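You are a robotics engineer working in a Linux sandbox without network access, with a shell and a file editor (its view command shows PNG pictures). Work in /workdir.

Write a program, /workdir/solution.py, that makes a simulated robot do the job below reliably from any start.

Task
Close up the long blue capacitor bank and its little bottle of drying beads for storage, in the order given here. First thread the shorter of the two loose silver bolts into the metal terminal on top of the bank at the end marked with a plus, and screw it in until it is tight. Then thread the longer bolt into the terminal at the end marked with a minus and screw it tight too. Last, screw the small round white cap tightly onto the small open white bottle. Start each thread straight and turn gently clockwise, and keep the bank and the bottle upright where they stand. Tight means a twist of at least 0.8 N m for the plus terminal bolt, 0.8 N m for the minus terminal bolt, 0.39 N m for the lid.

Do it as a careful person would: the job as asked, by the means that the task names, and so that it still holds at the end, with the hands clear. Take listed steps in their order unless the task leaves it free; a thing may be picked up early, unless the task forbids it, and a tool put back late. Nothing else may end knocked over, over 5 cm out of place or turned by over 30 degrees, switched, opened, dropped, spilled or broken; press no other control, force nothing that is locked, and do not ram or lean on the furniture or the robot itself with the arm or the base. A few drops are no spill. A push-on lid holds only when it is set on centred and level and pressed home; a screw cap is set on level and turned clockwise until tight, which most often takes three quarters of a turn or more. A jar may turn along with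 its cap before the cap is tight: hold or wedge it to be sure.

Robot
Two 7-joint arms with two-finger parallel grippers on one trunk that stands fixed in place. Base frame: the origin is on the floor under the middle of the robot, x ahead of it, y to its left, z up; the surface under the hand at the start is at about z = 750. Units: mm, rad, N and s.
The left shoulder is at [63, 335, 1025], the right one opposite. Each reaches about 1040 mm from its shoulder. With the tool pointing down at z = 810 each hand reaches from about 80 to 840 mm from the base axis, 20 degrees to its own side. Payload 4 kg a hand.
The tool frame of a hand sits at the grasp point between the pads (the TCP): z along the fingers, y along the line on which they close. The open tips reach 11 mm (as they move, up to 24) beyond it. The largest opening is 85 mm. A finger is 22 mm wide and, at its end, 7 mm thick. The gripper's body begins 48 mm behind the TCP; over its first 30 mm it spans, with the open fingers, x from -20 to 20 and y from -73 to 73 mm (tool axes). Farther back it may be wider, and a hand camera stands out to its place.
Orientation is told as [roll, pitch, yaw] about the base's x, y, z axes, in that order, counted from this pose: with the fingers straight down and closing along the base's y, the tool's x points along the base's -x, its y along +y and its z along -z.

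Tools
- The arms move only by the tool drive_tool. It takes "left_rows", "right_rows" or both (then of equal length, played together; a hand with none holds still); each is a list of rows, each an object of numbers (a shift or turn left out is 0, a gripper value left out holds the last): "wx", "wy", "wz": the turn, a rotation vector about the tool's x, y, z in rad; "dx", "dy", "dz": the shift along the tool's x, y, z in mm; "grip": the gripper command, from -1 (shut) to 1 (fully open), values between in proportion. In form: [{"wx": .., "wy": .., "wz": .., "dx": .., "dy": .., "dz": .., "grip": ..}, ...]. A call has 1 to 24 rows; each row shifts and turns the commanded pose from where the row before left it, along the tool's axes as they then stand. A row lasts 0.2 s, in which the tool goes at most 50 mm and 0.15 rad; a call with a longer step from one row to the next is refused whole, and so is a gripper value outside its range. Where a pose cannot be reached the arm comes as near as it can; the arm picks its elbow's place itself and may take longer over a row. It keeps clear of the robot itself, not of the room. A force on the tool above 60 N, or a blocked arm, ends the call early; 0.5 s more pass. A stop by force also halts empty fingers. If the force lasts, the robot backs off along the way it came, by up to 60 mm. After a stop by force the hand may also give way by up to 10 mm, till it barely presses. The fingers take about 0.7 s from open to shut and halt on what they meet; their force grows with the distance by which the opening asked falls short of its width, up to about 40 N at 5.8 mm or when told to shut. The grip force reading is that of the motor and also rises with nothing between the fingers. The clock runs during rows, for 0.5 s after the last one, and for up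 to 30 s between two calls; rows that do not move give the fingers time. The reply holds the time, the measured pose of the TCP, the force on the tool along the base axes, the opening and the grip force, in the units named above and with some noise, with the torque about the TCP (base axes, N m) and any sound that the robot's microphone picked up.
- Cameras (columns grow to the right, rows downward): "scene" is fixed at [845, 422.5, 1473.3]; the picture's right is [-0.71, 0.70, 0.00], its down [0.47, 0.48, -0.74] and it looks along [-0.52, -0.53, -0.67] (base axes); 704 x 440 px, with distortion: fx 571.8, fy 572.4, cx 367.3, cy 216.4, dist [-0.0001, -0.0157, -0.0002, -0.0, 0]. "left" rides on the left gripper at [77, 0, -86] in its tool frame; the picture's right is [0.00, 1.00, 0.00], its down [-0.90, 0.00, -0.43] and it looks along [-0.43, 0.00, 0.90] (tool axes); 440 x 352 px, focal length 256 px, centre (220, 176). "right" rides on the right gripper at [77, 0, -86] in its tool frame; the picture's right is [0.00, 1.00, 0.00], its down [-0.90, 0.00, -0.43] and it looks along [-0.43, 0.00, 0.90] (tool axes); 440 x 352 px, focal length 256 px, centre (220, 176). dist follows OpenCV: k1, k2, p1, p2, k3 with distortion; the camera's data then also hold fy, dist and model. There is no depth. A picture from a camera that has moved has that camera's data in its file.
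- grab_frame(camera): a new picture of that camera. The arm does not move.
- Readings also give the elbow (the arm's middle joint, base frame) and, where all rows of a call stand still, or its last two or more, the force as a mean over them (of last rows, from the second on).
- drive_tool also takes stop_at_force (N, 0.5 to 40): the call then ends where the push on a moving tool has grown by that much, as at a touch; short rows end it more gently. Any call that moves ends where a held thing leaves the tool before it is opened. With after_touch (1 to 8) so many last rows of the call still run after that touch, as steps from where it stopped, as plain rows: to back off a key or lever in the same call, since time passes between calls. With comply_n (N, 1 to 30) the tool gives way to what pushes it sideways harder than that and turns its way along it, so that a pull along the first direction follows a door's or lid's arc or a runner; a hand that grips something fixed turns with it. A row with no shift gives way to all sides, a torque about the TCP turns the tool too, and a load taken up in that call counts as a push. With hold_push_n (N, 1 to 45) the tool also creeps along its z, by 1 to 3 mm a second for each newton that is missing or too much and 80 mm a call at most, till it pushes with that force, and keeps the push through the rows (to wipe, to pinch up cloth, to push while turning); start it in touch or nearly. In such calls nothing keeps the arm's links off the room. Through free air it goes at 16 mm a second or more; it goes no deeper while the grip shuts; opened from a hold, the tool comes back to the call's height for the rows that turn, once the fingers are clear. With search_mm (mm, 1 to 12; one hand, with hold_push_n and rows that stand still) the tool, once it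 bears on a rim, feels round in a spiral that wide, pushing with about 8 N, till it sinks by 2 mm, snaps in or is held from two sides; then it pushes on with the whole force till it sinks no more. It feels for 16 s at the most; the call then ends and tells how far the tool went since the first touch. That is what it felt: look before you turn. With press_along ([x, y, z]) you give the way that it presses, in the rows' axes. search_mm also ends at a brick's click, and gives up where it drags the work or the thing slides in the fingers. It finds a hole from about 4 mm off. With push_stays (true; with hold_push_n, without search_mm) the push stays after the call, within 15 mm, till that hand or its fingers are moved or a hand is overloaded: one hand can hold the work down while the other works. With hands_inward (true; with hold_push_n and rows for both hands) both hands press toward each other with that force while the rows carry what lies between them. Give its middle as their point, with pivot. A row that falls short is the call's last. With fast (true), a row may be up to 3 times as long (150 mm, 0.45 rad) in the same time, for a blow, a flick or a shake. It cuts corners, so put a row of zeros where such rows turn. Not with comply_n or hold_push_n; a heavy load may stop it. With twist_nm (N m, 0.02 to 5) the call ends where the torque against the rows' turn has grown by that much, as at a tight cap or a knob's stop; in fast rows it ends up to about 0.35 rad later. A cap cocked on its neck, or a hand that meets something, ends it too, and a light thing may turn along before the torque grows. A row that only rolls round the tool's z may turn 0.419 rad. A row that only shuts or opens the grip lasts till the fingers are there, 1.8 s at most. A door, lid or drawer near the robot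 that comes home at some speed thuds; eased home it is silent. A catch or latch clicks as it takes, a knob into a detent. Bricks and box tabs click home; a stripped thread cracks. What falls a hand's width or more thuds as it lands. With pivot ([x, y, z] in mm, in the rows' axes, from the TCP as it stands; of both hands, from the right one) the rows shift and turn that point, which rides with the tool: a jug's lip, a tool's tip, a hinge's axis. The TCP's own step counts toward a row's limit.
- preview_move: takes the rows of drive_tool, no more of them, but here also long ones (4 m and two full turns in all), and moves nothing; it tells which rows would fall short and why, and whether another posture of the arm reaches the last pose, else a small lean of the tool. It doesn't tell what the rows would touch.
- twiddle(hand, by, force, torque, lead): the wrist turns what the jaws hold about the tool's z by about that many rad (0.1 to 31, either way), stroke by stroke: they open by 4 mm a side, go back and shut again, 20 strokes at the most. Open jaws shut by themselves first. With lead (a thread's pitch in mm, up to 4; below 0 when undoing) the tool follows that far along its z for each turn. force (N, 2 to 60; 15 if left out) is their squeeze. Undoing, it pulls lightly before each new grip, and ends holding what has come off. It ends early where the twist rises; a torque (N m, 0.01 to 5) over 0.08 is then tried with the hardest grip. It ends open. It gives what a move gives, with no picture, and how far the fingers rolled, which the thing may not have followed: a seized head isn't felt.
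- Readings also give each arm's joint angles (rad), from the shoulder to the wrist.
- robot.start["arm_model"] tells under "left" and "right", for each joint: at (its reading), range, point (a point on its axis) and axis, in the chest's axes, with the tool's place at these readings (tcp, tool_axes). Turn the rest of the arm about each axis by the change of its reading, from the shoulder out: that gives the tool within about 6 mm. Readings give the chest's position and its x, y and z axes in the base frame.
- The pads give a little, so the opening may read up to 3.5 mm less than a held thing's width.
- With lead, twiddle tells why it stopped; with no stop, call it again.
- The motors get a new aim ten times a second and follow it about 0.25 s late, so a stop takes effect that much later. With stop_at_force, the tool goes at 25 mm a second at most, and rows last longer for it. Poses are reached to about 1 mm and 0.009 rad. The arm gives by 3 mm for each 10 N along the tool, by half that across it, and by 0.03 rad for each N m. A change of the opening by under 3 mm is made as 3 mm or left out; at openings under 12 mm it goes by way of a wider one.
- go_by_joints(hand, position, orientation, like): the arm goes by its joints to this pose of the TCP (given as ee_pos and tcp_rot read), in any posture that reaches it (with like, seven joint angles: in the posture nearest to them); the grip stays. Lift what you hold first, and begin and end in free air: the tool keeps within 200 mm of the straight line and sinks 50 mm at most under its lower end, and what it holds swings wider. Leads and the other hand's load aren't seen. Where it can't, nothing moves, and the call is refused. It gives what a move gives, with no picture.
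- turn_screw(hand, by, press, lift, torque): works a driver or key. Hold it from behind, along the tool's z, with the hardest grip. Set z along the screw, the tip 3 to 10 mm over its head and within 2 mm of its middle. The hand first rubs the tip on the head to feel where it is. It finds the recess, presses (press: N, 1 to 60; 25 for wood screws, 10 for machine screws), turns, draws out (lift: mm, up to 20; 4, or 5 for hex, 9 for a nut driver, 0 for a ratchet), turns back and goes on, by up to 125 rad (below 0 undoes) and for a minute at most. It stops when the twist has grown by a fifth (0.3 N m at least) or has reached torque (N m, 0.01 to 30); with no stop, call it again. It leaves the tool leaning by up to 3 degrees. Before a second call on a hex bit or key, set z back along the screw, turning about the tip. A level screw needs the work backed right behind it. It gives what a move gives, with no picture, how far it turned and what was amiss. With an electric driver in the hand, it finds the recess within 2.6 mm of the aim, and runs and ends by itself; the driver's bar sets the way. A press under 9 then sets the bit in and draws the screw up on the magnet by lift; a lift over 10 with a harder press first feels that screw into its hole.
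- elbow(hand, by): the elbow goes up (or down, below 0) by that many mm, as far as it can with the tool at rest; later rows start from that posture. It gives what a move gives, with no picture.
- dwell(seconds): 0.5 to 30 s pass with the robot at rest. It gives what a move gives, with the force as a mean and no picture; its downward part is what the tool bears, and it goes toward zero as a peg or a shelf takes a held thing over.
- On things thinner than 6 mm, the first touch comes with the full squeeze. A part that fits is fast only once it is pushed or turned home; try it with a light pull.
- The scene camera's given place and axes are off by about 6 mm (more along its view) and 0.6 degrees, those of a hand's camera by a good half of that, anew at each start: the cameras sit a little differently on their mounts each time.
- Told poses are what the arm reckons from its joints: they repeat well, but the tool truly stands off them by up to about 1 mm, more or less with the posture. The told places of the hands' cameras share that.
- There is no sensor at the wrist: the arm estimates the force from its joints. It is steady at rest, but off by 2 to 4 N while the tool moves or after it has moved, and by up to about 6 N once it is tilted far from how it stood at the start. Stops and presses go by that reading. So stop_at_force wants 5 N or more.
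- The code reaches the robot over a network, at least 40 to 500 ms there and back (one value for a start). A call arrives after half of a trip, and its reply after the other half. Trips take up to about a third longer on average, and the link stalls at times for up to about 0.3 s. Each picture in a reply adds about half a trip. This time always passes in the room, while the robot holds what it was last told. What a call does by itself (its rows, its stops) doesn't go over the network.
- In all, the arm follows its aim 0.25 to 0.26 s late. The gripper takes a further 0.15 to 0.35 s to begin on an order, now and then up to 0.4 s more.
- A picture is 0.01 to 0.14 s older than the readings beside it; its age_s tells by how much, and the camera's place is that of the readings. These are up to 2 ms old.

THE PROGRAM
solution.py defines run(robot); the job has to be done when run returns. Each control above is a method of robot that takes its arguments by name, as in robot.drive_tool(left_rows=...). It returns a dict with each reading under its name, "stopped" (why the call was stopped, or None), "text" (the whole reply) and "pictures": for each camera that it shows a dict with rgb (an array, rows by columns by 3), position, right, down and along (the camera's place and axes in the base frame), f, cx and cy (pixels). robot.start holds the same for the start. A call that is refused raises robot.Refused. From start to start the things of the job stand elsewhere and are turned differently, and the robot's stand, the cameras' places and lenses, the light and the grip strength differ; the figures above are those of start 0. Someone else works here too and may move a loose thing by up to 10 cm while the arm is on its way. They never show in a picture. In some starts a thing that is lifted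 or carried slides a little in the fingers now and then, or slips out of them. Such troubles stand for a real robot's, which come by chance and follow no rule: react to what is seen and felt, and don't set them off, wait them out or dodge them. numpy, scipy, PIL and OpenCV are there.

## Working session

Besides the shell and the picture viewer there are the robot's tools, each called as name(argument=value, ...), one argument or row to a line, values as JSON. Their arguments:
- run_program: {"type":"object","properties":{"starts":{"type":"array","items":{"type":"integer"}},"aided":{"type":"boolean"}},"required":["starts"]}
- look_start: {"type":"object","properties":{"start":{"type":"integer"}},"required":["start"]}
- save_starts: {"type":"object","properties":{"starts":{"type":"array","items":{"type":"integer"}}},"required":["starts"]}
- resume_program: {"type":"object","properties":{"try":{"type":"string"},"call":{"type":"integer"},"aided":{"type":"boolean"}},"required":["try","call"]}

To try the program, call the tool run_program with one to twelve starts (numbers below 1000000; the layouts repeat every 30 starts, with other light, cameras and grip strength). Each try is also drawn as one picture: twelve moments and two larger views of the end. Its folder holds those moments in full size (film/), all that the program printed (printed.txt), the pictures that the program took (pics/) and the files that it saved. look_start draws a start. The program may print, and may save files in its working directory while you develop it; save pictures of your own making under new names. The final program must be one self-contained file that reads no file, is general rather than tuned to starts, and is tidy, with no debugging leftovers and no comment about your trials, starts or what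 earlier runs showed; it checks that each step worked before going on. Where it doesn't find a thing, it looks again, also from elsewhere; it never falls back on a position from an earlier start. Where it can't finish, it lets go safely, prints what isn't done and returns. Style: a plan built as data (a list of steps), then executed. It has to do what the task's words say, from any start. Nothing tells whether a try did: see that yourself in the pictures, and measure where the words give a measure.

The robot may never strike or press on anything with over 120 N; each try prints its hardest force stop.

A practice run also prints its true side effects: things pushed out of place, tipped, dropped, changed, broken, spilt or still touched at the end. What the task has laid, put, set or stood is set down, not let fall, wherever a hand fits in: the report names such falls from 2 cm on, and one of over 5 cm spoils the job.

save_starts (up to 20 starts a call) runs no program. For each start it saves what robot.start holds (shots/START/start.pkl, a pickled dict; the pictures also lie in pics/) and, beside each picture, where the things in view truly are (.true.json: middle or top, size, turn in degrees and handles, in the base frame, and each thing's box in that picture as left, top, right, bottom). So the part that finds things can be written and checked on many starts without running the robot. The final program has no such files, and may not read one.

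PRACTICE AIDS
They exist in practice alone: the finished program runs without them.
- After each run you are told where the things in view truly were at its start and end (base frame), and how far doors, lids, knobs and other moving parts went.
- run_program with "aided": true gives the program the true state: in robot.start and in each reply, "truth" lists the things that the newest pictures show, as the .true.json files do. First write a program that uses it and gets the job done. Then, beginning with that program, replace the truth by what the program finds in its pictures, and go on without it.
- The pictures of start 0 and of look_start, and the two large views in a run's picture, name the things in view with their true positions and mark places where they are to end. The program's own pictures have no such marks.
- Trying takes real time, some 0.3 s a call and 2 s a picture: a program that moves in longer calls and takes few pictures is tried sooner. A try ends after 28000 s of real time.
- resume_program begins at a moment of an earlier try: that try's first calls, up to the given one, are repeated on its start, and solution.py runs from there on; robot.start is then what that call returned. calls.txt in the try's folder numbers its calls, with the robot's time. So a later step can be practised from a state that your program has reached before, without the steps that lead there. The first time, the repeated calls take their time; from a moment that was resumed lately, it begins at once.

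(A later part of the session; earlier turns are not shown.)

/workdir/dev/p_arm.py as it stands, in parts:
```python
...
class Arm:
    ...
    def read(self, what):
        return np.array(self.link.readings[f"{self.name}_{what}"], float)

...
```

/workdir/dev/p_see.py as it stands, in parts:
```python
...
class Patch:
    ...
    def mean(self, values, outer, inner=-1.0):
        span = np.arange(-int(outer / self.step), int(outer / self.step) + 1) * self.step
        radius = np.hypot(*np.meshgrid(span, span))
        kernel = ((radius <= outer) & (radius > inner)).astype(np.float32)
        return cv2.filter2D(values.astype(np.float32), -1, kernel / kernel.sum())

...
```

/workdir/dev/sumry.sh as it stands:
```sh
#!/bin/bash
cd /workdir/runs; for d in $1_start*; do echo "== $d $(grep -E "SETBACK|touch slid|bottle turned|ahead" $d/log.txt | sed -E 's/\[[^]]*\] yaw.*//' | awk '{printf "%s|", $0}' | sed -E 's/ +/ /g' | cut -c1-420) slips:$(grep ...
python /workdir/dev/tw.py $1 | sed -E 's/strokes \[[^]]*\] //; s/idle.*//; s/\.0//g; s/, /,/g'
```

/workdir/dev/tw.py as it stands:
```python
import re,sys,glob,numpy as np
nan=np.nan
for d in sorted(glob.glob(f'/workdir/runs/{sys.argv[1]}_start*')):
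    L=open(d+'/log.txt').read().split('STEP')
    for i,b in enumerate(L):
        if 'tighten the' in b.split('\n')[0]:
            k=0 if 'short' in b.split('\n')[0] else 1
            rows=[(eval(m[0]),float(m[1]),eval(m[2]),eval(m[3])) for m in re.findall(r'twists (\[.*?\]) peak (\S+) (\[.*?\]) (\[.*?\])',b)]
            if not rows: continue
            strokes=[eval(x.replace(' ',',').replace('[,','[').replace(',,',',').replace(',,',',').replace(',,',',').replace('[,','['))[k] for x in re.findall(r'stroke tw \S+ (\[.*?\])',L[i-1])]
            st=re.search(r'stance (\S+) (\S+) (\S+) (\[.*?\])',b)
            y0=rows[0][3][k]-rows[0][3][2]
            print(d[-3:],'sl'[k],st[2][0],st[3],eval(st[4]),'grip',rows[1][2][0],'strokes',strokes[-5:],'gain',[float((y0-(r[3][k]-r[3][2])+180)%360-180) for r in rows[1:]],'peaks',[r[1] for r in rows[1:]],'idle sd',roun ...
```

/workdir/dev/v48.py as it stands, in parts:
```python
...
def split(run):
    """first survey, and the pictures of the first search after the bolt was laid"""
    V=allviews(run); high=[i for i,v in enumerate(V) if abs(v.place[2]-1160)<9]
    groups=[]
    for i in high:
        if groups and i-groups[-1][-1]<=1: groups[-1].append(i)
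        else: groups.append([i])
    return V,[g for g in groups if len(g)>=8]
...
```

run_program(
  starts=[339,333,334],
  aided=true,
)

```text
start 339: the program ran to its end; ended at 1315 s after 583 calls; force stops 0; side effects: none; picture: runs/058_start339/film.png
truly, at the start (base frame, mm): supercapacitor bank middle [515.0, -127.0, 821.0], turned 93.0 degrees; silica gel bottle middle [489.0, 160.0, 782.0], turned -80.0 degrees; lid middle [320.0, 120.0, 756.0], turned 90.0 degrees; insulating tape middle [570.0, 150.0, 759.0], turned 90.0 degrees; minus terminal bolt middle [330.0, -20.0, 784.0], turned 90.0 degrees; plus terminal bolt middle [330.0, -180.0, 776.0], turned 90.0 degrees; minus terminal nut middle [330.0, -20.0, 765.0], turned to 90.0 degrees (shut 0.0, open 12470.0); steel parts dish middle [600.0, 345.0, 771.0], turned 90.0 degrees; minus terminal washer middle [330.0, -20.0, 758.0], slid to -0.2 (shut 0.0, open 43.0); plus terminal nut middle [330.0, -180.0, 765.0], turned to 90.0 degrees (shut 0.0, open 7862.0); nine-volt battery middle [668.0, 165.0, 774.0], turned 75.0 degrees; plus terminal washer middle [330.0, -180.0, 758.0], slid to -0.2 (shut 0.0, open 27.0); round battery middle [665.0, 240.0, 757.0], turned 78.0 degrees; nine-volt battery middle [680.0, 115.0, 774.0], turned 100.0 degrees
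truly, at the end (base frame, mm): supercapacitor bank middle [515.0, -126.0, 821.0], turned 92.0 degrees; silica gel bottle middle [487.0, 162.0, 782.0], turned -92.0 degrees; black box lid middle [576.0, -584.0, 813.0], turned 105.0 degrees; black storage box middle [576.0, -584.0, 789.0], turned 105.0 degrees; disc case lid middle [578.0, -590.0, 760.0], turned to -0.0 degrees (shut 0.0, open 175.0); clear disc case middle [578.0, -590.0, 754.0], turned 105.0 degrees; plus terminal bolt middle [521.0, -285.0, 911.0], turned 159.0 degrees; blank disc middle [663.0, -721.0, 811.0], turned -150.0 degrees; blank disc middle [663.0, -720.0, 809.0], turned 170.0 degrees; blank disc middle [663.0, -720.0, 807.0], turned 90.0 degrees; plus terminal nut middle [521.0, -285.0, 900.0], turned to 90.0 degrees (shut 0.0, open 7862.0); plus terminal washer middle [521.0, -285.0, 894.0], slid to -0.0 (shut 0.0, open 27.0); shrink-wrapped pack of blank discs middle [664.0, -721.0, 782.0], turned 90.0 degrees; offcut of white wire middle [644.0, -769.0, 778.0]; disc spindle middle [664.0, -721.0, 804.0], turned 90.0 degrees; yellow duster middle [702.0, 537.0, 751.0], its own corners [[805.0, 437.0, 751.0], [804.0, 634.0, 751.0], [606.0, 634.0, 751.0], [607.0, 437.0, 752.0]], 100% lying open
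truly, parts that move: minus terminal nut turns from 0 (shut) to 12470 (open) degrees: 90 at the start, 90 to 90 on the way, 90 at the end; minus terminal washer slides from 0 (shut) to 43 (open) mm: -0.2 at the start, -0.2 to -0 on the way, -0 at the end; plus terminal nut turns from 0 (shut) to 7862 (open) degrees: 90 at the start, 90 to 90 on the way, 90 at the end; plus terminal washer slides from 0 (shut) to 27 (open) mm: -0.2 at the start, -0.2 to -0 on the way, -0 at the end; disc case lid turns from 0 (shut) to 175 (open) degrees: -0 at the start, -0 to -0 on the way, -0 at the end; black probe-end clip lever turns from 0 (shut) to 38 (open) degrees: 3.1 at the start, 3.1 to 3.1 on the way, 3.1 at the end; red probe-end clip lever turns from 0 (shut) to 38 (open) degrees: 3.4 at the start, 3.4 to 3.4 on the way, 3.4 at the end; multimeter range dial turns from 0 (shut) to 180 (open) degrees: 54 at the start, 54 to 54 on the way, 54 at the end
Both bolts and the cap are screwed on.

start 333: the program ran to its end; ended at 1826 s after 827 calls; force stops 0; side effects: none; picture: runs/058_start333/film.png
truly, at the start (base frame, mm): supercapacitor bank middle [652.0, -119.0, 821.0], turned 76.0 degrees; silica gel bottle middle [504.0, 385.0, 782.0], turned 168.0 degrees; plus terminal bolt middle [430.0, -180.0, 776.0], turned 90.0 degrees; minus terminal bolt middle [430.0, -20.0, 784.0], turned 90.0 degrees; plus terminal nut middle [430.0, -180.0, 765.0], turned to 90.0 degrees (shut 0.0, open 7862.0); plus terminal washer middle [430.0, -180.0, 758.0], slid to -0.2 (shut 0.0, open 27.0); minus terminal nut middle [430.0, -20.0, 765.0], turned to 90.0 degrees (shut 0.0, open 12470.0); lid middle [420.0, 120.0, 756.0], turned 90.0 degrees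; minus terminal washer middle [430.0, -20.0, 758.0], slid to -0.2 (shut 0.0, open 43.0); steel parts dish middle [700.0, 345.0, 771.0], turned 90.0 degrees; insulating tape middle [670.0, 150.0, 759.0], turned 90.0 degrees
truly, at the end (base frame, mm): supercapacitor bank middle [651.0, -118.0, 821.0], turned 76.0 degrees; silica gel bottle middle [506.0, 388.0, 782.0], turned 176.0 degrees; lid middle [506.0, 388.0, 812.0], turned -120.0 degrees; black box lid middle [676.0, -584.0, 813.0], turned 105.0 degrees; pen pot middle [645.0, 570.0, 799.0], turned 90.0 degrees; black storage box middle [676.0, -584.0, 789.0], turned 105.0 degrees; disc case lid middle [678.0, -590.0, 760.0], turned to -0.0 degrees (shut 0.0, open 175.0); clear disc case middle [678.0, -590.0, 754.0], turned 105.0 degrees; plus terminal bolt middle [611.0, -271.0, 911.0], turned -61.0 degrees; plus terminal nut middle [611.0, -271.0, 900.0], turned to 90.0 degrees (shut 0.0, open 7862.0); plus terminal washer middle [611.0, -271.0, 894.0], slid to -0.1 (shut 0.0, open 27.0); steel parts dish middle [700.0, 345.0, 771.0], turned 90.0 degrees; yellow duster middle [802.0, 537.0, 751.0], its own corners [[905.0, 437.0, 751.0], [904.0, 634.0, 751.0], [706.0, 634.0, 751.0], [707.0, 437.0, 752.0]], 100% lying open
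truly, parts that move: plus terminal nut turns from 0 (shut) to 7862 (open) degrees: 90 at the start, 90 to 90 on the way, 90 at the end; plus terminal washer slides from 0 (shut) to 27 (open) mm: -0.2 at the start, -0.2 to 0 on the way, -0.1 at the end; minus terminal nut turns from 0 (shut) to 12470 (open) degrees: 90 at the start, 90 to 90 on the way, 90 at the end; minus terminal washer slides from 0 (shut) to 43 (open) mm: -0.2 at the start, -0.2 to -0 on the way, -0.1 at the end; disc case lid turns from 0 (shut) to 175 (open) degrees: -0 at the start, -0 to -0 on the way, -0 at the end; black probe-end clip lever turns from 0 (shut) to 38 (open) degrees: 3.1 at the start, 3.1 to 3.1 on the way, 3.1 at the end; multimeter range dial turns from 0 (shut) to 180 (open) degrees: 54 at the start, 54 to 54 on the way, 54 at the end; minus spring washer slides from 0 (shut) to 44 (open) mm: 0.3 at the start, 0.3 to 0.3 on the way, 0.3 at the end
Could not thread the short bolt into the plus terminal: the right hand was stopped in row 6 (right hand): the held thing left the tool; the commanded pose is now the measured one.
Both bolts and the cap are screwed on.

start 334: the program ran to its end; ended at 1455 s after 733 calls; force stops 0; side effects: none; picture: runs/058_start334/film.png
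truly, at the start (base frame, mm): supercapacitor bank middle [546.0, -119.0, 821.0], turned -111.0 degrees; silica gel bottle middle [299.0, 257.0, 782.0], turned -110.0 degrees; minus terminal bolt middle [380.0, -20.0, 784.0], turned 90.0 degrees; plus terminal bolt middle [380.0, -180.0, 776.0], turned 90.0 degrees; plus terminal nut middle [380.0, -180.0, 765.0], turned to 90.0 degrees (shut 0.0, open 7862.0); plus terminal washer middle [380.0, -180.0, 758.0], slid to -0.2 (shut 0.0, open 27.0); minus terminal nut middle [380.0, -20.0, 765.0], turned to 90.0 degrees (shut 0.0, open 12470.0); minus terminal washer middle [380.0, -20.0, 758.0], slid to -0.2 (shut 0.0, open 43.0); lid middle [370.0, 120.0, 756.0], turned 90.0 degrees
truly, at the end (base frame, mm): supercapacitor bank middle [546.0, -120.0, 821.0], turned -111.0 degrees; silica gel bottle middle [302.0, 256.0, 782.0], turned -109.0 degrees; black box lid middle [626.0, -584.0, 813.0], turned 105.0 degrees; black storage box middle [626.0, -584.0, 789.0], turned 105.0 degrees; disc case lid middle [628.0, -590.0, 760.0], turned to -0.0 degrees (shut 0.0, open 175.0); minus terminal bolt middle [485.0, -275.0, 919.0], turned 156.0 degrees; clear disc case middle [628.0, -590.0, 754.0], turned 105.0 degrees; minus terminal nut middle [485.0, -275.0, 900.0], turned to 90.0 degrees (shut 0.0, open 12470.0); minus terminal washer middle [485.0, -275.0, 894.0], slid to -0.1 (shut 0.0, open 43.0); black test probe middle [728.0, -393.0, 756.0], turned 57.0 degrees; black probe lead middle [772.0, -443.0, 754.0]; lid middle [302.0, 256.0, 812.0], turned -159.0 degrees
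truly, parts that move: plus terminal nut turns from 0 (shut) to 7862 (open) degrees: 90 at the start, 90 to 90 on the way, 90 at the end; plus terminal washer slides from 0 (shut) to 27 (open) mm: -0.2 at the start, -0.2 to 0 on the way, -0.1 at the end; minus terminal nut turns from 0 (shut) to 12470 (open) degrees: 90 at the start, 90 to 90 on the way, 90 at the end; minus terminal washer slides from 0 (shut) to 43 (open) mm: -0.2 at the start, -0.2 to -0 on the way, -0.1 at the end; disc case lid turns from 0 (shut) to 175 (open) degrees: -0 at the start, -0 to -0 on the way, -0 at the end; black probe-end clip lever turns from 0 (shut) to 38 (open) degrees: 3.1 at the start, 3.1 to 3.1 on the way, 3.1 at the end; multimeter range dial turns from 0 (shut) to 180 (open) degrees: 54 at the start, 54 to 54 on the way, 54 at the end; minus spring washer slides from 0 (shut) to 44 (open) mm: 0.3 at the start, 0.3 to 0.3 on the way, 0.3 at the end
Both bolts and the cap are screwed on.
```

```bash
cd /workdir/dev; ./sumry.sh 058 | cut -c1-400; grep -n "stand\|gripped\|set down\|SETBACK\|truth\|swing" ../runs/058_start333/log.txt | cut -c1-260 | head -40
```

```text
== 058_start333 SETBACK the right hand was stopped in row 6 (right hand): the held thing left the tool; the commanded pose is now the measured one| touch slid 0.9 | touch slid 2.9 | bottle turned 8.78 [-120.0, 176.0]| slips:1
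== 058_start334  touch slid -0.0 | touch slid 0.2 | bottle turned 14.31 [-159.0, -109.0]| slips:0
== 058_start339  touch slid 3.7 | touch slid 0.2 | bottle turned 21.0 [-167.0, -92.0]| slips:0
333 s l 330 [90,26.36,90] grip 33 gain [10,11,11,11,11] peaks [0.94,0.94,0.93,0.99,1.18] 
333 l r 12 [-90,26.36,90] grip 32.7 gain [10,11,11,11,11,10,10] peaks [0.87,0.76,0.75,0.66,1,0.95,0.89] 
334 s r 348 [90,26.36,90] grip 38.5 gain [11,12,12,12,12,12,12] peaks [11,0.86,0.76,0.74,0.7,0.88,0.63] 
334 l l 336 [90,26.36,90] grip 37.4 gain [11,12,12,12,12,12,12] peaks [0.83,0.96,0.81,0.93,0.93,0.78,0.86] 
339 s l 342 [90,26.36,90] grip 44.4 gain [12,15,16] peaks [1.31,1.33,1.12] 
339 l l 276 [90,26.36,90] grip 44.6 gain [13,15,15] peaks [17,1.19,1.19] 
33:STEP 257.7 stand the short bolt up if it lies
34:STEP 257.7 stand the long bolt up if it lies
39:  gripped [430.0, -180.3, 794.1] yaw [0.11, -0.23, -157.51] F [0.7, -0.2, 1.5] T [-0.08, 0.13, -0.07] 16.8  []
41:SETBACK the right hand was stopped in row 6 (right hand): the held thing left the tool; the commanded pose is now the measured one
57:STEP 469.0 stand the short bolt up if it lies
58:  stand 0.01 left True [395.98, -147.22, 764.0] 171.0 [0.94, 0.45, -0.58, 1.5, 0.91, 1.22, 1.54] [0.41, 0.76, -0.08, 1.23, -1.07, 1.4, 1.96] -120.0
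59:  gripped [352.9, -140.3, 777.5] yaw [-0.69, -35.7, -8.59] F [-0.4, 1.4, 0.0] T [-0.33, 0.0, -0.15] 17.6  []
60:      truth plus terminal bolt [380.0, -145.0, 787.0] 65.0 98
61:      truth minus terminal bolt [430.0, -20.0, 784.0] 90.0 0
62:  swing -0.46 0.0
63:      truth plus terminal bolt [431.0, -180.0, 836.0] -151.0 2
64:      truth minus terminal bolt [430.0, -20.0, 784.0] 90.0 0
65:  set down [438.8, -163.4, 800.2] yaw [0.29, 63.2, 60.1] F [-2.0, 0.2, -3.2] T [-0.56, 0.12, 0.18] 17.1 stopped in row 19 (l []
66:      truth plus terminal bolt [430.0, -181.0, 776.0] -151.0 0
67:      truth minus terminal bolt [430.0, -20.0, 784.0] 90.0 0
69:STEP 568.0 stand the long bolt up if it lies
74:  gripped [429.7, -180.5, 795.1] yaw [0.11, 0.0, -157.28] F [1.4, -1.2, 1.3] T [0.15, 0.09, -0.02] 16.8  []
77:      truth plus terminal bolt [613.0, -301.0, 954.0] -74.0 1
79:      truth plus terminal bolt [612.0, -273.0, 919.0] -74.0 0
80:  swing 2.29 1.83
113:  gripped [429.9, -20.1, 810.4] yaw [0.17, 8.31, 136.82] F [-1.3, 1.5, -0.9] T [-0.38, -0.11, 0.11] 16.8  []
116:      truth minus terminal bolt [661.0, 20.0, 959.0] 162.0 1
118:      truth minus terminal bolt [693.0, 43.0, 927.0] 162.0 0
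119:  swing -0.92 -0.92
161:  gripped [420.0, 119.7, 775.5] yaw [0.11, 0.11, 149.71] F [-1.3, 1.3, 0.8] T [-0.32, -0.2, 0.1] 30.5  []
168:      truth silica gel bottle [505.0, 386.0, 782.0] 168.0 0
169:      truth lid [505.0, 386.0, 814.0] 131.0 0
175:      truth silica gel bottle [506.0, 387.0, 782.0] 176.0 1
176:      truth lid [506.0, 387.0, 815.0] 138.0 1
```

```bash
cd /workdir/runs; for d in 04[89]_start* 05[2-5]_start*; do n=$(grep -c "^  stand " $d/log.txt); if [ "$n" != 0 ]; then echo "$d stands:$n $(grep -E "^  stand |SETBACK" $d/log.txt | awk '/^  stand/{printf "[%s %s] ", $2, $4} /SETBACK/{printf "<%s> ", substr($0,9,42)}' | cut -c1-330)"; fi; done
```

```text
048_start231 stands:2 <the right hand was stopped in row 6 (right> <the long bolt slipped from the fingers> [0.0 True] <there is no room to take the lying long bo> [0.0 True] <the left arm cannot take the planned postu> 
048_start234 stands:1 <the right hand was stopped in row 6 (right> <the long bolt slipped from the fingers> [0.03 False] <the right hand missed the long bolt> <the long bolt is not to be seen> <the bank's terminals are not to be seen> <the long bolt is not to be seen> <the long bolt is not to be seen> <the long bolt is not to be seen> <the long bolt 
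048_start235 stands:1 <the short bolt slipped from the fingers> <the long bolt is not to be seen> [0.38 True] <the right arm cannot take the planned post> <the right hand was stopped in row 2 (right> 
049_start230 stands:1 <the short bolt slipped from the fingers> [0.47 True] <the long bolt slipped from the fingers> <the cap is not to be seen> <the cap is not to be seen> <the cap is not to be seen> <the cap is not to be seen> <the cap is not to be seen> 
049_start233 stands:3 <the short bolt slipped from the fingers> [0.03 False] [0.65 True] <the long bolt slipped from the fingers> [0.37 True] 
049_start234 stands:2 <the short bolt slipped from the fingers> [0.6 True] <the long bolt slipped from the fingers> [0.05 True] 
049_start236 stands:3 <the short bolt slipped from the fingers> [0.17 True] <the long bolt slipped from the fingers> [0.03 False] [0.56 True] 
049_start238 stands:4 <the short bolt slipped from the fingers> <the right hand was stopped in row 1 (right> <the right hand was stopped in row 9 (right> [0.43 True] <the long bolt did not stay as it was set d> [0.56 True] <the right hand was stopped in row 5 (right> [0.6 True] <the long bolt did not stay as it was set d> [0.65 True] <the long bolt s
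052_start270 stands:2 <the short bolt slipped from the fingers> [0.03 False] <the short bolt slipped from the fingers> <the long bolt is not to be seen> <the short bolt is not to be seen> <the short bolt is not to be seen> [0.16 True] <the right hand was stopped in row 5 (right> <the short bolt is not to be seen> <the short bolt is not to be seen> <t
052_start275 stands:2 <the left hand was stopped in row 5 (left h> <the long bolt slipped from the fingers> <the long bolt is not to be seen> [0.0 False] <the long bolt did not stay as it was set d> [0.65 True] 
052_start279 stands:4 <the short bolt slipped from the fingers> [0.03 False] [0.34 True] <the long bolt slipped from the fingers> [0.03 False] <the long bolt did not stay as it was set d> [0.62 True] 
052_start282 stands:2 <the short bolt slipped from the fingers> [0.54 True] <the long bolt slipped from the fingers> <the long bolt is not to be seen> [0.45 True] 
052_start291 stands:2 <the right hand was stopped in row 5 (right> [0.03 False] <the short bolt slipped from the fingers> [0.01 True] <the right hand was stopped in row 4 (right> <the short bolt is not to be seen> <the short bolt is not to be seen> <the short bolt is not to be seen> <the short bolt is not to be seen> <the short bolt is not to be seen
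053_start238 stands:2 <the right hand was stopped in row 5 (right> [0.21 True] <the long bolt slipped from the fingers> [0.65 True] 
053_start253 stands:6 <the right hand was stopped in row 13 (righ> [0.0 False] [0.65 True] <the right hand was stopped in row 22 (righ> [0.0 True] <there is no room to take the lying short b> [0.0 True] <there is no room to take the lying short b> [0.0 True] <there is no room to take the lying short b> [0.0 True] <there is no room to take the lying s
053_start270 stands:6 <the right hand was stopped in row 8 (right> [0.08 True] <the long bolt slipped from the fingers> [0.65 True] <the right hand missed the long bolt> [0.0 True] <there is no room to take the lying long bo> [0.45 True] <the left hand was stopped in row 17 (left > [0.03 False] [0.65 True] 
053_start274 stands:5 <the short bolt slipped from the fingers> [0.28 True] <the long bolt slipped from the fingers> <the long bolt is not to be seen> <the long bolt is not to be seen> [0.0 True] <there is no room to take the lying long bo> [0.01 True] <the left hand missed the long bolt> [0.0 True] <there is no room to take the lying long bo> <the l
053_start291 stands:6 <the short bolt slipped from the fingers> <the short bolt is not to be seen> <the short bolt is not to be seen> [0.58 True] <the left hand was stopped in row 6 (left h> [0.0 True] <there is no room to take the lying long bo> [0.0 True] <there is no room to take the lying long bo> <the long bolt is not to be seen> <the long bolt 
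054_start253 stands:5 <the right hand was stopped in row 19 (righ> [0.01 False] [0.65 True] <the thread did not catch> [0.0 True] [0.01 False] [0.65 True] <the right hand was stopped in row 8 (right> <the short bolt is not to be seen> <the short bolt is not to be seen> <the short bolt is not to be seen> <the short bolt is not to be seen> <the short b
054_start272 stands:7 <the short bolt slipped from the fingers> [0.01 True] <the left hand was stopped in row 3 (left h> [0.01 True] <the left hand was stopped in row 7 (left h> [0.0 True] [0.0 True] [0.0 False] [0.01 True] <the long bolt slipped from the fingers> <the long bolt is not to be seen> [0.0 True] <the long bolt did not stay as it was set 
054_start274 stands:3 <the short bolt slipped from the fingers> [0.64 True] <the long bolt slipped from the fingers> [0.03 False] [0.65 True] 
054_start286 stands:3 <the short bolt slipped from the fingers> [0.47 True] <the long bolt slipped from the fingers> [0.03 False] [0.65 True] 
054_start293 stands:2 <the short bolt slipped from the fingers> [0.61 True] <the long bolt slipped from the fingers> [0.61 True] 
055_start328 stands:8 <the right hand was stopped in row 7 (right> [0.65 True] <the right hand was stopped in row 5 (right> [0.0 True] [0.03 False] [0.65 True] <the left hand was stopped in row 9 (left h> [0.0 True] [0.03 False] [0.65 True] <the left hand was stopped in row 3 (left h> <the long bolt is not to be seen> [0.55 True] 
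055_start329 stands:3 <the right hand was stopped in row 9 (right> [0.02 False] [0.64 True] <the short bolt slipped from the fingers> [0.65 True] 
```

```bash
cd /workdir/runs; for d in 058_start333 048_start231 048_start234 035_start90 035_start91; do echo == $d; grep -B3 -m1 "left the tool" $d/trace.txt | sed -E 's/\[[-0-9., ]*\] el \[[^]]*\]//' | cut -c1-190; done; echo; for d in 0[2-5]*_start*; do [ -f $d/trace.txt ] && echo -n "$d:$(grep -c 'left the tool' $d/trace.txt) "; done | tr ' ' '\n' | awk -F'[_:]' '{n[$1]++; if($3>0) s[$1]++} END{for(k in n) print k, n[k], s[k]+0}' | sort | tr '\n' ';'
```

```text
== 058_start333
294.8 drive r 3 [430.0, -180.3, 794.1] [0, 0, -158]  F [0.7, -0.2, 1.5] 16.8  
296.4 drive r 4 [429.8, -179.8, 819.1] [0, 0, -158]  F [-0.5, -0.9, 0.5] 16.8  
298.1 drive r 5 [429.5, -181.1, 973.9] [0, 0, -157]  F [-0.1, -0.7, 0.4] 16.8  
299.9 drive r 11 [538.6, -254.7, 972.8] [0, 0, -115]  F [0.6, -0.2, 1.9] 0.0 stopped in row 6 (right hand): the held thing left the tool; the commanded pose is now the ['heard: thud']
== 048_start231
== 048_start234
== 035_start90
212.7 drive r 2 [379.0, -130.4, 838.8] [0, 0, -147]  F [-0.2, 0.9, 3.1] 30.0  
214.7 drive r 5 [380.0, -130.4, 821.4] [0, 0, -147]  F [0.6, 1.7, 1.8] 30.0  
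216.9 drive r 3 [380.2, -130.2, 821.6] [0, 0, -147]  F [0.5, 1.8, 2.0] 13.2  
218.2 drive r 4 [379.9, -130.5, 846.2] [0, 0, -147]  F [1.0, 1.3, 0.6] 0.0 stopped in row 4 (right hand): the held thing left the tool; the commanded pose is now the 
== 035_start91
241.6 drive r 5 [378.2, -130.2, 976.7] [0, 0, -148]  F [-0.3, 1.2, 0.5] 13.3  
245.6 drive r 15 [453.8, -169.5, 976.9] [0, 0, 107]  F [-0.6, 1.2, 0.3] 13.3  
247.0 drive r 2 [452.6, -168.9, 978.6] [0, 0, 107]  F [-0.3, 1.3, -0.9] 13.3  
251.9 drive r 24 [470.9, -230.6, 978.9] [0, 0, -124]  F [-1.1, 1.2, -0.2] 0.0 stopped in row 17 (right hand): the held thing left the tool; the commanded pose is now th 

026 1 0;027 1 0;028 1 0;030 2 0;031 1 0;034 12 0;035 12 3;036 2 1;037 5 0;038 6 0;039 10 1;040 12 0;041 3 0;042 12 1;043 1 0;044 1 0;045 1 0;046 6 1;047 6 2;048 6 0;049 6 1;050 12 0;051 8 1;052 8 3;053 6 5;054 6 3;055 12 2;056 6 0;058 3 1;
```

```bash
cd /workdir/dev; ls -lt e*.py | head -8 | awk '{print $6,$7,$8,$9}'; cat e51.py | cut -c1-200; grep -l "hold_push_n" e*.py
```

```text
Jan 3 10:17 e51.py
Jan 3 07:32 e48.py
Jan 3 06:31 e50.py
Jan 3 01:38 e44.py
Jan 3 00:44 e43.py
Jan 2 22:09 e42.py
Jan 2 21:01 e41.py
Jan 2 20:46 e40.py

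normal=Job.twist_washer
def twist_probe(self, centres, hold):
    st_=self.stance[0]; holder,turner=st_.holder,st_.turner; c=centres[turner]; a0=turner.angle; p0=turner.position; ax=turner.axes
    def yaw():
        y=yaws(self,turner); return [float(y[0]),float(y[2])]
    say('RD',yaw())
    turner.take('washer',28); turner.drive(turner.rows_about(c,-0.2,step=0.04)+[{}]); turner.grip(hold.opening); turner.move(p0,ax,within=0.5); turner.take('washer',28)
    R=[]
    for i in range(22):
        turner.drive(turner.rows_about(c,0.018,step=0.021)+[{}]*3)
        R.append([float(np.degrees(wrap(a0-turner.angle))),float(turner.twist(c))]+yaw())
    say('CURVE',np.array(R)); turner.grip(hold.opening); turner.move(p0,ax,within=0.5)
    t=normal(self,centres,hold)
    say('FINAL',yaw(),t)
    return 1.0
Job.twist_washer=twist_probe
def run(robot):
    job=Job(robot); hook(job,robot)
    job.survey(); job.find_cap(); job.calibrate('left'); job.calibrate('right'); truth_places(job)
    for f in (job.pick_bolt,job.start_bolt,job.run_down,job.tighten_bolt): f('short bolt','plus')
e22.py
e3.py
e30.py
e43.py
e8.py
```

```bash
cd /workdir/dev; for r in 040 042 050 055; do python tw.py $r | sed -E 's/strokes \[[^]]*\] //; s/idle.*//; s/\.0([],])/\1/g; s/, /,/g; s/\[-?90,[^]]*\] //' ; done | sort -k6 -n | cut -c1-110 | head -60
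```

```text
192 l l 276.0 grip 28.2 gain [12,12,12] peaks [0.89,0.88,0.94] 
192 s l 12.0 grip 28.8 gain [10,12,12,12,12,12] peaks [0.75,0.77,0.66,0.76,0.77,0.61] 
328 l l 270.0 grip 29.6 gain [10,10,10,11,11,11,11,11,11,11,11] peaks [0.75,0.63,0.75,0.52,0.56,0.46,0.47,0.47
190 l l 276.0 grip 29.7 gain [12,12,12] peaks [0.78,0.99,0.77] 
322 l r 90.0 grip 29.7 gain [12,12,12] peaks [0.97,1,0.84] 
190 s l 6.0 grip 29.8 gain [12,12,12] peaks [0.83,1.07,0.65] 
217 l l 258.0 grip 29.9 gain [10,12,11,11,11,11] peaks [0.61,0.82,0.7,0.79,0.66,0.84] 
301 l l 276.0 grip 29.9 gain [12,12,12] peaks [0.93,0.74,0.7] 
328 s l 354.0 grip 29.9 gain [11,11,11,11,12] peaks [0.71,0.85,0.78,0.76,0.71] 
301 s r 102.0 grip 30.0 gain [12,13,13] peaks [0.81,0.99,0.85] 
322 s l 276.0 grip 30.0 gain [10,11,11] peaks [0.85,0.9,0.84] 
217 s l 294.0 grip 30.2 gain [9,12] peaks [0.89,1.2] 
188 l l 354.0 grip 31.0 gain [12,11,12] peaks [0.9,0.98,0.78] 
188 s r 12.0 grip 31.4 gain [12,12,12] peaks [0.92,0.88,0.86] 
197 s l 288.0 grip 31.5 gain [11,11,12] peaks [0.78,0.68,1.01] 
264 l l 342.0 grip 31.5 gain [9] peaks [1.18] 
266 l l 276.0 grip 31.6 gain [11,12,12] peaks [0.86,0.83,0.92] 
268 l l 270.0 grip 31.7 gain [11,11,11] peaks [0.95,0.73,1] 
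268 s l 6.0 grip 31.8 gain [10,12,11,11,11] peaks [0.87,0.72,0.67,0.72,0.84] 
316 l l 6.0 grip 31.8 gain [11,12,12] peaks [1.1,0.96,0.81] 
266 s l 354.0 grip 32.0 gain [12,13,13,13,13] peaks [0.87,0.85,0.59,0.85,0.74] 
198 l l 342.0 grip 32.1 gain [12,12,12,12,12,12] peaks [0.61,0.75,0.64,0.77,0.78,0.65] 
316 s r 12.0 grip 32.1 gain [13,13,13] peaks [0.78,0.9,0.75] 
197 l l 354.0 grip 32.2 gain [11,11,11,11,11,11] peaks [0.5,0.72,0.57,0.71,0.73,0.53] 
198 s r 12.0 grip 32.2 gain [12,12,12,12,12,13] peaks [0.83,0.66,0.86,0.69,0.63,0.71] 
264 s l 342.0 grip 32.3 gain [12,12,12] peaks [1.12,0.92,1.09] 
265 l l 336.0 grip 32.3 gain [12,12,12,12,12] peaks [0.82,0.84,0.81,0.58,0.65] 
184 s r 348.0 grip 32.7 gain [13,14,14,14,13,14] peaks [0.87,0.7,0.67,0.59,0.78,0.93] 
265 s l 276.0 grip 32.7 gain [10,10,11,11,11,11,10] peaks [0.51,0.41,0.59,0.82,0.56,0.73,0.79] 
184 l l 336.0 grip 32.8 gain [12,12,12] peaks [0.84,1.03,0.81] 
260 l l 336.0 grip 33.5 gain [12,14,14] peaks [0.96,1.12,1.06] 
183 l r 12.0 grip 33.6 gain [12,12,12] peaks [0.93,0.95,0.89] 
307 l l 258.0 grip 33.6 gain [11,12,12,12,12] peaks [0.81,0.83,0.63,0.71,0.56] 
183 s l 342.0 grip 34.1 gain [13,13,13] peaks [0.97,0.83,0.78] 
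260 s l 300.0 grip 34.1 gain [13,14,14] peaks [1.15,1.11,1.05] 
307 s l 294.0 grip 34.1 gain [9,10,10,10,10] peaks [0.81,0.78,0.78,0.65,0.67] 
186 l l 336.0 grip 34.2 gain [11,11,11,11,12,12] peaks [0.84,0.83,0.85,0.77,0.89,0.86] 
329 s l 276.0 grip 34.3 gain [10,11,11,11,11] peaks [0.66,0.86,0.72,0.87,0.92] 
261 s l 6.0 grip 34.4 gain [10,12,13] peaks [1.08,0.84,0.77] 
261 l l 276.0 grip 34.8 gain [10,10,10] peaks [0.86,0.89,0.9] 
329 l l 348.0 grip 34.8 gain [12,12,12,13,13,12] peaks [0.54,0.56,0.7,0.87,0.78,0.65] 
186 s r 6.0 grip 34.9 gain [10,11,11,11,11,11] peaks [0.63,0.67,0.68,0.58,0.63,0.59] 
221 l l 276.0 grip 35.4 gain [12,13,13] peaks [1.14,0.93,1.18] 
245 s l 276.0 grip 35.8 gain [11,12,12] peaks [0.9,0.97,0.91] 
245 l r 102.0 grip 35.9 gain [12,12,13] peaks [0.57,1.02,1.07] 
221 s l 6.0 grip 36.0 gain [7,10,12,12] peaks [0.73,0.76,0.82,1.01] 
247 s l 294.0 grip 36.1 gain [10,10,11] peaks [0.87,0.91,0.84] 
193 s l 264.0 grip 36.4 gain [11,11,12] peaks [0.7,0.91,0.8] 
253 l l 294.0 grip 36.4 gain [12,12,12,12,13] peaks [0.7,0.88,0.66,0.75,0.88] 
247 l l 258.0 grip 36.5 gain [11,13,13] peaks [0.95,0.67,0.64] 
253 s l 264.0 grip 36.5 gain [11,11,11,12,11] peaks [0.6,0.79,0.86,0.72,0.81] 
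199 s r 18.0 grip 36.6 gain [11,12,12] peaks [1.09,0.87,0.89] 
269 s l 276.0 grip 36.6 gain [10,12,12,12,12] peaks [0.6,0.69,0.76,0.8,0.7] 
269 l l 348.0 grip 36.7 gain [11,12,12] peaks [0.94,0.75,0.99] 
180 s l 12.0 grip 36.8 gain [11,12,12] peaks [1,0.77,0.71] 
180 l r 12.0 grip 36.9 gain [12,12,12] peaks [0.91,0.96,0.67] 
199 l l 336.0 grip 37.0 gain [10,12,12] peaks [0.82,1.08,0.86] 
313 l l 294.0 grip 37.1 gain [11,11,11,11,11] peaks [0.89,0.75,0.81,0.63,0.79] 
313 s l 264.0 grip 37.1 gain [10,11,11] peaks [0.66,1.24,1] 
319 l l 336.0 grip 37.1 gain [13,15,16] peaks [0.94,1.21,1.33] 
```

```bash
cd /workdir/dev; cat tw.py; (for r in 039 040 042 047 050 051 055 058; do python tw.py $r; done) > /tmp/tw.txt; python - <<'P'
import re,numpy as np
R=[]
for l in open('/tmp/tw.txt'):
    m=re.search(r'^(\d+) (\w) (\w) .*grip ([\d.]+) gain \[([^\]]*)\] peaks \[([^\]]*)\]',l)
    if not m: continue
    g=[float(x) for x in m[5].split(',')]; p=[float(x) for x in m[6].split(',')]
    if len(g)<2 or not np.isfinite(g[-1]): continue
    R.append((int(m[1]),float(m[4]),g[-1],np.mean(p)))
R=np.array(R); print(len(R)); print(np.corrcoef(R[:,1:].T).round(2))
for lo in range(28,52,3):
    s=R[(R[:,1]>=lo)&(R[:,1]<lo+3)]
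    if len(s): print(lo,len(s),sorted(s[:,2].astype(int).tolist()),s[:,3].mean().round(2))
for g in range(9,24):
    s=R[R[:,2]==g]
    if len(s): print('gain',g,len(s),s[:,3].mean().round(2),s[:,3].std().round(2))
P
grep -h "RD\|FINAL" ../runs/056_*/log.txt | tr '\n' ' '; grep -h CURVE ../runs/056_start322/log.txt | cut -c1-900
```

```text
import re,sys,glob,numpy as np
nan=np.nan
for d in sorted(glob.glob(f'/workdir/runs/{sys.argv[1]}_start*')):
    L=open(d+'/log.txt').read().split('STEP')
    for i,b in enumerate(L):
        if 'tighten the' in b.split('\n')[0]:
            k=0 if 'short' in b.split('\n')[0] else 1
            rows=[(eval(m[0]),float(m[1]),eval(m[2]),eval(m[3])) for m in re.findall(r'twists (\[.*?\]) peak (\S+) (\[.*?\]) (\[.*?\])',b)]
            if not rows: continue
            strokes=[eval(x.replace(' ',',').replace('[,','[').replace(',,',',').replace(',,',',').replace(',,',',').replace('[,','['))[k] for x in re.findall(r'stroke tw \S+ (\[.*?\])',L[i-1])]
            st=re.search(r'stance (\S+) (\S+) (\S+) (\[.*?\])',b)
            y0=rows[0][3][k]-rows[0][3][2]
            print(d[-3:],'sl'[k],st[2][0],st[3],eval(st[4]),'grip',rows[1][2][0],'strokes',strokes[-5:],'gain',[float((y0-(r[3][k]-r[3][2])+180)%360-180) for r in rows[1:]],'peaks',[r[1] for r in rows[1:]],'idle sd',round(np.std(rows[0][0]),2))
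0
RD [93.0, -176.0] FINAL [83.0, -176.0] 0.88 RD [-126.0, 116.0] FINAL [-144.0, 115.0] 1.02 RD [-154.0, 126.0] FINAL [-166.0, 126.0] 0.84 RD [-80.0, -1.0] FINAL [-91.0, -1.0] 0.88 RD [157.0, -95.0] FINAL [145.0, -95.0] 0.85 RD [-175.0, 106.0] FINAL [173.0, 105.0] 0.85 CURVE [[0.8, -0.09, 167.0, -95.0], [1.89, -0.05, 166.0, -95.0], [2.81, -0.04, 165.0, -95.0], [3.9, -0.02, 164.0, -95.0], [5.21, 0.01, 162.0, -95.0], [6.19, -0.05, 161.0, -95.0], [7.22, -0.01, 160.0, -95.0], [8.08, 0.01, 159.0, -95.0], [8.88, 0.02, 159.0, -95.0], [9.8, 0.08, 158.0, -95.0], [10.77, 0.18, 157.0, -95.0], [11.92, 0.19, 156.0, -95.0], [12.84, 0.2, 155.0, -95.0], [13.81, 0.16, 155.0, -95.0], [14.78, 0.15, 155.0, -95.0], [15.81, 0.05, 155.0, -95.0], [16.9, 0.1, 155.0, -95.0], [17.88, 0.13, 155.0, -95.0], [18.68, 0.26, 155.0, -95.0], [20.0, 0.22, 155.0, -95.0], [20.91, 0.3, 155.0, -95.0], [21.89, 0.34, 155.0, -95.0]]Traceback (most recent call last):
  File "<stdin>", line 9, in <module>
IndexError: too many indices for array: array is 1-dimensional, but 2 were indexed
```

```bash
cd /workdir/dev; cat e22.py e30.py e43.py | cut -c1-220 | head -90
```

```text
def run(robot):
    job=Job(robot); arm=job.right
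    t=np.array([646.9,17.6,893]); ax=arm.axes; ax=pointing(arm.facing(t)+QUARTER)
    for off in (3.2,2.4,1.8,1.2,0.6,0):
        p=t+off*heading(0.8)
        arm.move(at_height(p,970),ax,within=0.5); print('off',off)
        arm.lower(14); z=arm.position[2]; st(arm,'touch')
        arm.drive([row(rotation=(0,0,np.pi/23))]*23+[{}],hold_push_n=6); st(arm,'turned'); tr(job,'right','plus terminal bolt')
        z=arm.position[2]
        s=arm.drive([row((0,0,-1))]*12,stop_at_force=13);  st(arm,'pulled'); tr(job,'right','plus terminal bolt','bank')
        if s: break
        arm.move(at_height(p,972))
def cap_bottle(self):
    hold=BOTTLE_HOLD
    arm=self.left; b=self.places['bottle']
    self.travel(arm, at_height(b-40*heading(arm.facing(b)),900), pointing(arm.facing(b)))
    mouth,lie=self.sight(arm.view(),'bottle',b,14,*MOUTH_AXES); self.places['bottle']=mouth
    liking=lambda a: 0.4+0.6*ramp(abs(wrap(2*(lie-a+0.7))/2),1.05,0.8)
    turnings=[(c+0.78,c-0.78,QUARTER,1-0.2*abs(c)) for c in (0,.78,-.78,1.5,-1.5)]
    options=stances(self.arms,self.posts(['bottle','cap'])+TRUNK,mouth,hold,840,turnings,liking)
    turner=options[0].turner; options=[s for s in options if s.turner is turner]
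    held=self.pick(turner,'cap',CAP_RADIUS,TABLE+2.5,QUARTER,30.4)
    stance=self.take_stance(options,mouth,hold,64); holder=stance.holder
    holder.move(*side_pose(mouth,stance.angle,hold,45,12),within=1.0)
    try: self.sight(holder.view(),'bottle',mouth,6,*MOUTH_AXES)
    except Setback as e: print(e)
    holder.move(*side_pose(mouth,stance.angle,hold),step=12,within=0.6,stop_at_force=10)
    holder.grip(0); st(holder,'side grip'); tr(self,holder.name,'bottle')
    axes=pointing(stance.turner_angle)
    self.travel(turner,self.gateway(stance,mouth,TABLE+200),axes)
    turner.move(at_height(mouth,935),axes,within=1.0)
    view=turner.view()
    mouth,_=self.sight(view,'bottle',mouth,6,*MOUTH_AXES)
    cap,_=self.sight(view,'cap',turner.position+turner.axes@held,5,CAP_RADIUS)
    say('held',held,(cap-turner.position)@turner.axes); held=(cap-turner.position)@turner.axes
    turner.move(mouth+(CAP_HEIGHT+5)*UP-axes@held,axes,step=25,within=0.5,stop_at_force=10)
    st(turner,'over'); tr(self,turner.name,'lid','bottle')
    say('touch',turner.lower(20)); st(turner,'touch'); tr(self,turner.name,'lid','bottle')
    return stance,mouth
def run(robot):
    job=Job(robot); hook(job,robot)
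    T=truth_places(job)
    for a in job.arms: a.swing_upright(*job.berth(a))
    job.calibrate('left'); job.calibrate('right')
    stance,mouth=cap_bottle(job); t,h=stance.turner,stance.holder
    for k in range(7):
        for i in range(3):
            stopped=t.drive(t.rows_about(mouth,np.pi/6,step=0.1)+[{}]*2,hold_push_n=6,twist_nm=0.45)
            st(t,f'{k} {i}'); say('    twist',t.twist(mouth),h.twist(mouth),h.opening); tr(job,t.name,'lid','bottle')
            if stopped: break
        if stopped: break
        t.grip(42); z=t.position[2]
        t.move(at_height(mouth,z),pointing(stance.turner_angle),within=0.7); t.grip(0); st(t,'regrip')

def run(robot):
    job=Job(robot); hook(job,robot); arm=job.arms[1]; P=np.array([595.7,-237.9,954.0]); angle=arm.angle; dip=QUARTER
    rng=np.random.default_rng(1)
    def tilt(): 
        return [(np.array(t['centre']),t['tilt']) for t in robot.grab_frame(camera='right')['truth'] if t['name']=='minus terminal bolt'][0]
    for i in range(64):
        mode=i%4; off=np.r_[rng.normal(0,0.7,2),0]
        arm.move(P+off+8*UP,pointing(angle,dip),within=0.7)
        if mode==0: arm.drive([row(-UP@arm.axes)]*24,stop_at_force=7)
        if mode==1: arm.drive([row(-UP@arm.axes)]*12+[{}])
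        if mode==2: arm.drive([row(-0.5*UP@arm.axes)]*24,stop_at_force=5)
        if mode==3: arm.drive([row(-3*UP@arm.axes)]*2+[{}]); arm.drive([{}]*5,hold_push_n=6,press_along=(-UP@arm.axes).tolist())
        c,t=tilt(); d=(c-arm.position)@heading(angle)
        say(mode,arm.position-P,arm.read('contact_force')[2],t,d,(arm.link.readings['stopped'] or '')[:18])
        arm.rise(8)
        if t>=2:
            dip+=np.radians(t)*np.sign(d+0.5)
            if abs(dip-QUARTER)>0.6: break
```

```bash
cd /workdir/runs; ls -d 056*; for d in 056*; do grep -h "stance" $d/log.txt | cut -c1-60; grep -h "twists" $d/log.txt | sed -E 's/.*peak//' | sed -n 2p; grep -h CURVE $d/log.txt | python -c "
import sys,numpy as np
a=np.array(eval(sys.stdin.read()[6:])); print(' yaw',a[:,2].astype(int).tolist()); print(' T',a[:,1].tolist())"; grep -h "RD\|FINAL" $d/log.txt | tr '\n' ' '; echo; done; grep -n "top touch\|side touch" 056_start322/log.txt | cut -c1-150; awk '{printf "%s:%s:%s ", $1,$2,substr($4,1,2)}' 056_start322/calls.txt | tr ' ' '\n' | sed -n 150,215p | tr '\n' ' '
```

```text
056_start307
056_start310
056_start311
056_start313
056_start322
056_start328
  stance 0.85 left 300.0 [90.0, 26.36, 90.0] [0.24, 0.62, -0
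 0.62 [33.8, 34.0] [82.0, nan, -177.0, nan, 157.0]
 yaw [104, 103, 102, 101, 100, 99, 98, 97, 96, 95, 94, 93, 93, 92, 92, 92, 92, 92, 91, 91, 91, 90]
 T [-0.02, 0.03, -0.04, 0.05, 0.0, -0.1, 0.08, 0.01, 0.24, 0.15, 0.22, 0.33, 0.34, 0.32, 0.21, 0.46, 0.51, 0.48, 0.41, 0.51, 0.36, 0.48]
RD [93.0, -176.0] FINAL [83.0, -176.0] 0.88 
  stance 0.25 left 6.0 [90.0, 26.36, 90.0] [1.24, 1.23, -0.2
 1.02 [41.8, 42.3] [-144.0, nan, 115.0, nan, 28.0]
 yaw [-115, -116, -117, -118, -119, -121, -121, -122, -123, -125, -125, -126, -127, -128, -129, -129, -129, -130, -130, -130, -130, -131]
 T [0.1, 0.15, 0.1, 0.07, 0.16, 0.1, 0.14, 0.18, 0.25, 0.3, 0.33, 0.49, 0.51, 0.59, 0.57, 0.68, 0.81, 0.8, 0.8, 0.72, 0.72, 0.75]
RD [-126.0, 116.0] FINAL [-144.0, 115.0] 1.02 
  stance 0.01 left 6.0 [90.0, 14.32, 90.0] [1.19, 1.17, -0.0
 0.44 [38.1, 37.6] [-161.0, nan, 126.0, nan, -162.0]
 yaw [-144, -145, -146, -147, -148, -149, -150, -151, -152, -153, -154, -155, -156, -156, -157, -158, -158, -158, -158, -158, -158, -158]
 T [-0.02, 0.06, 0.04, 0.03, -0.05, -0.04, 0.0, 0.07, 0.22, 0.3, 0.27, 0.32, 0.33, 0.37, 0.38, 0.31, 0.34, 0.26, 0.29, 0.27, 0.29, 0.31]
RD [-154.0, 126.0] FINAL [-166.0, 126.0] 0.84 
  stance 0.81 left 264.0 [90.0, 26.36, 90.0] [0.39, 0.46, 0.
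 0.62 [36.8, 37.0] [-91.0, 90.0, -1.0, 90.0, -57.0]
 yaw [-70, -71, -72, -73, -74, -75, -76, -77, -78, -78, -80, -80, -81, -82, -83, -83, -83, -83, -84, -84, -84, -84]
 T [0.01, -0.01, -0.07, -0.02, -0.06, -0.05, -0.05, 0.01, 0.02, 0.06, 0.06, 0.12, 0.16, 0.25, 0.25, 0.24, 0.2, 0.19, 0.19, 0.15, 0.22, 0.17]
RD [-80.0, -1.0] FINAL [-91.0, -1.0] 0.88 
  stance 0.88 left 258.0 [90.0, 26.36, 90.0] [-0.65, 0.75, -
 0.85 [29.7, 29.8] [145.0, 90.0, -96.0, 90.0, 130.0]
 yaw [167, 166, 165, 164, 162, 161, 160, 159, 159, 158, 157, 156, 155, 155, 155, 155, 155, 155, 155, 155, 155, 155]
 T [-0.09, -0.05, -0.04, -0.02, 0.01, -0.05, -0.01, 0.01, 0.02, 0.08, 0.18, 0.19, 0.2, 0.16, 0.15, 0.05, 0.1, 0.13, 0.26, 0.22, 0.3, 0.34]
RD [157.0, -95.0] FINAL [145.0, -95.0] 0.85 
  stance 0.51 left 6.0 [90.0, 26.36, 90.0] [1.24, 1.09, -0.2
 0.85 [29.5, 29.6] [174.0, nan, 105.0, nan, 153.0]
 yaw [-165, -166, -167, -168, -168, -169, -171, -172, -173, -174, -175, -175, -176, -177, -178, -178, -179, -179, -179, -179, -179, -179]
 T [0.01, 0.0, 0.09, 0.1, 0.09, 0.06, 0.09, 0.12, 0.17, 0.12, 0.19, 0.2, 0.28, 0.42, 0.52, 0.5, 0.43, 0.47, 0.44, 0.47, 0.44, 0.32]
RD [-175.0, 106.0] FINAL [173.0, 105.0] 0.85 
43:  side touch [421.2, 42.1, 903.6] yaw [0.4, 80.04, 78.32] F [0.3, -1.9, 0.8] T [-0.41, -0.2, 0.05] 39.9  []
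44:  top touch [417.5, 27.3, 914.7] yaw [0.11, 0.11, 168.11] F [-2.6, -0.8, -0.3] T [0.22, -0.37, -0.03] 39.9  []
150:351.5:dr 151:351.8:gr 152:353.7:dr 153:359.3:dr 154:361.3:dr 155:366.7:dr 156:367.0:gr 157:369.0:dr 158:374.6:dr 159:376.4:dr 160:379.6:dr 161:379.9:gr 162:381.9:dr 163:383.7:dr 164:384.0:gr 165:391.7:dr 166:395.2:go 167:397.0:dr 168:404.4:go 169:406.0:dr 170:409.4:dr 171:410.8:dr 172:411.1:gr 173:413.5:dr 174:416.6:dr 175:417.8:dr 176:420.0:dr 177:424.4:dr 178:426.2:dr 179:427.4:dr 180:428.6:dr 181:429.8:dr 182:432.0:dr 183:433.2:dr 184:437.1:dr 185:438.3:dr 186:438.6:gr 187:440.6:dr 188:442.8:dr 189:444.6:dr 190:446.0:dr 191:447.2:dr 192:448.4:dr 193:449.6:dr 194:451.4:dr 195:453.0:dr 196:453.3:gr 197:455.1:dr 198:455.4:gr 199:457.1:dr 200:457.4:gr 201:459.2:dr 202:459.5:gr 203:461.2:dr 204:461.5:gr 205:463.3:dr 206:463.6:gr 207:465.4:dr 208:465.7:gr 209:467.4:dr 210:467.7:gr 211:469.5:dr 212:469.8:gr 213:471.5:dr 214:471.8:gr 215:473.6:dr 
```

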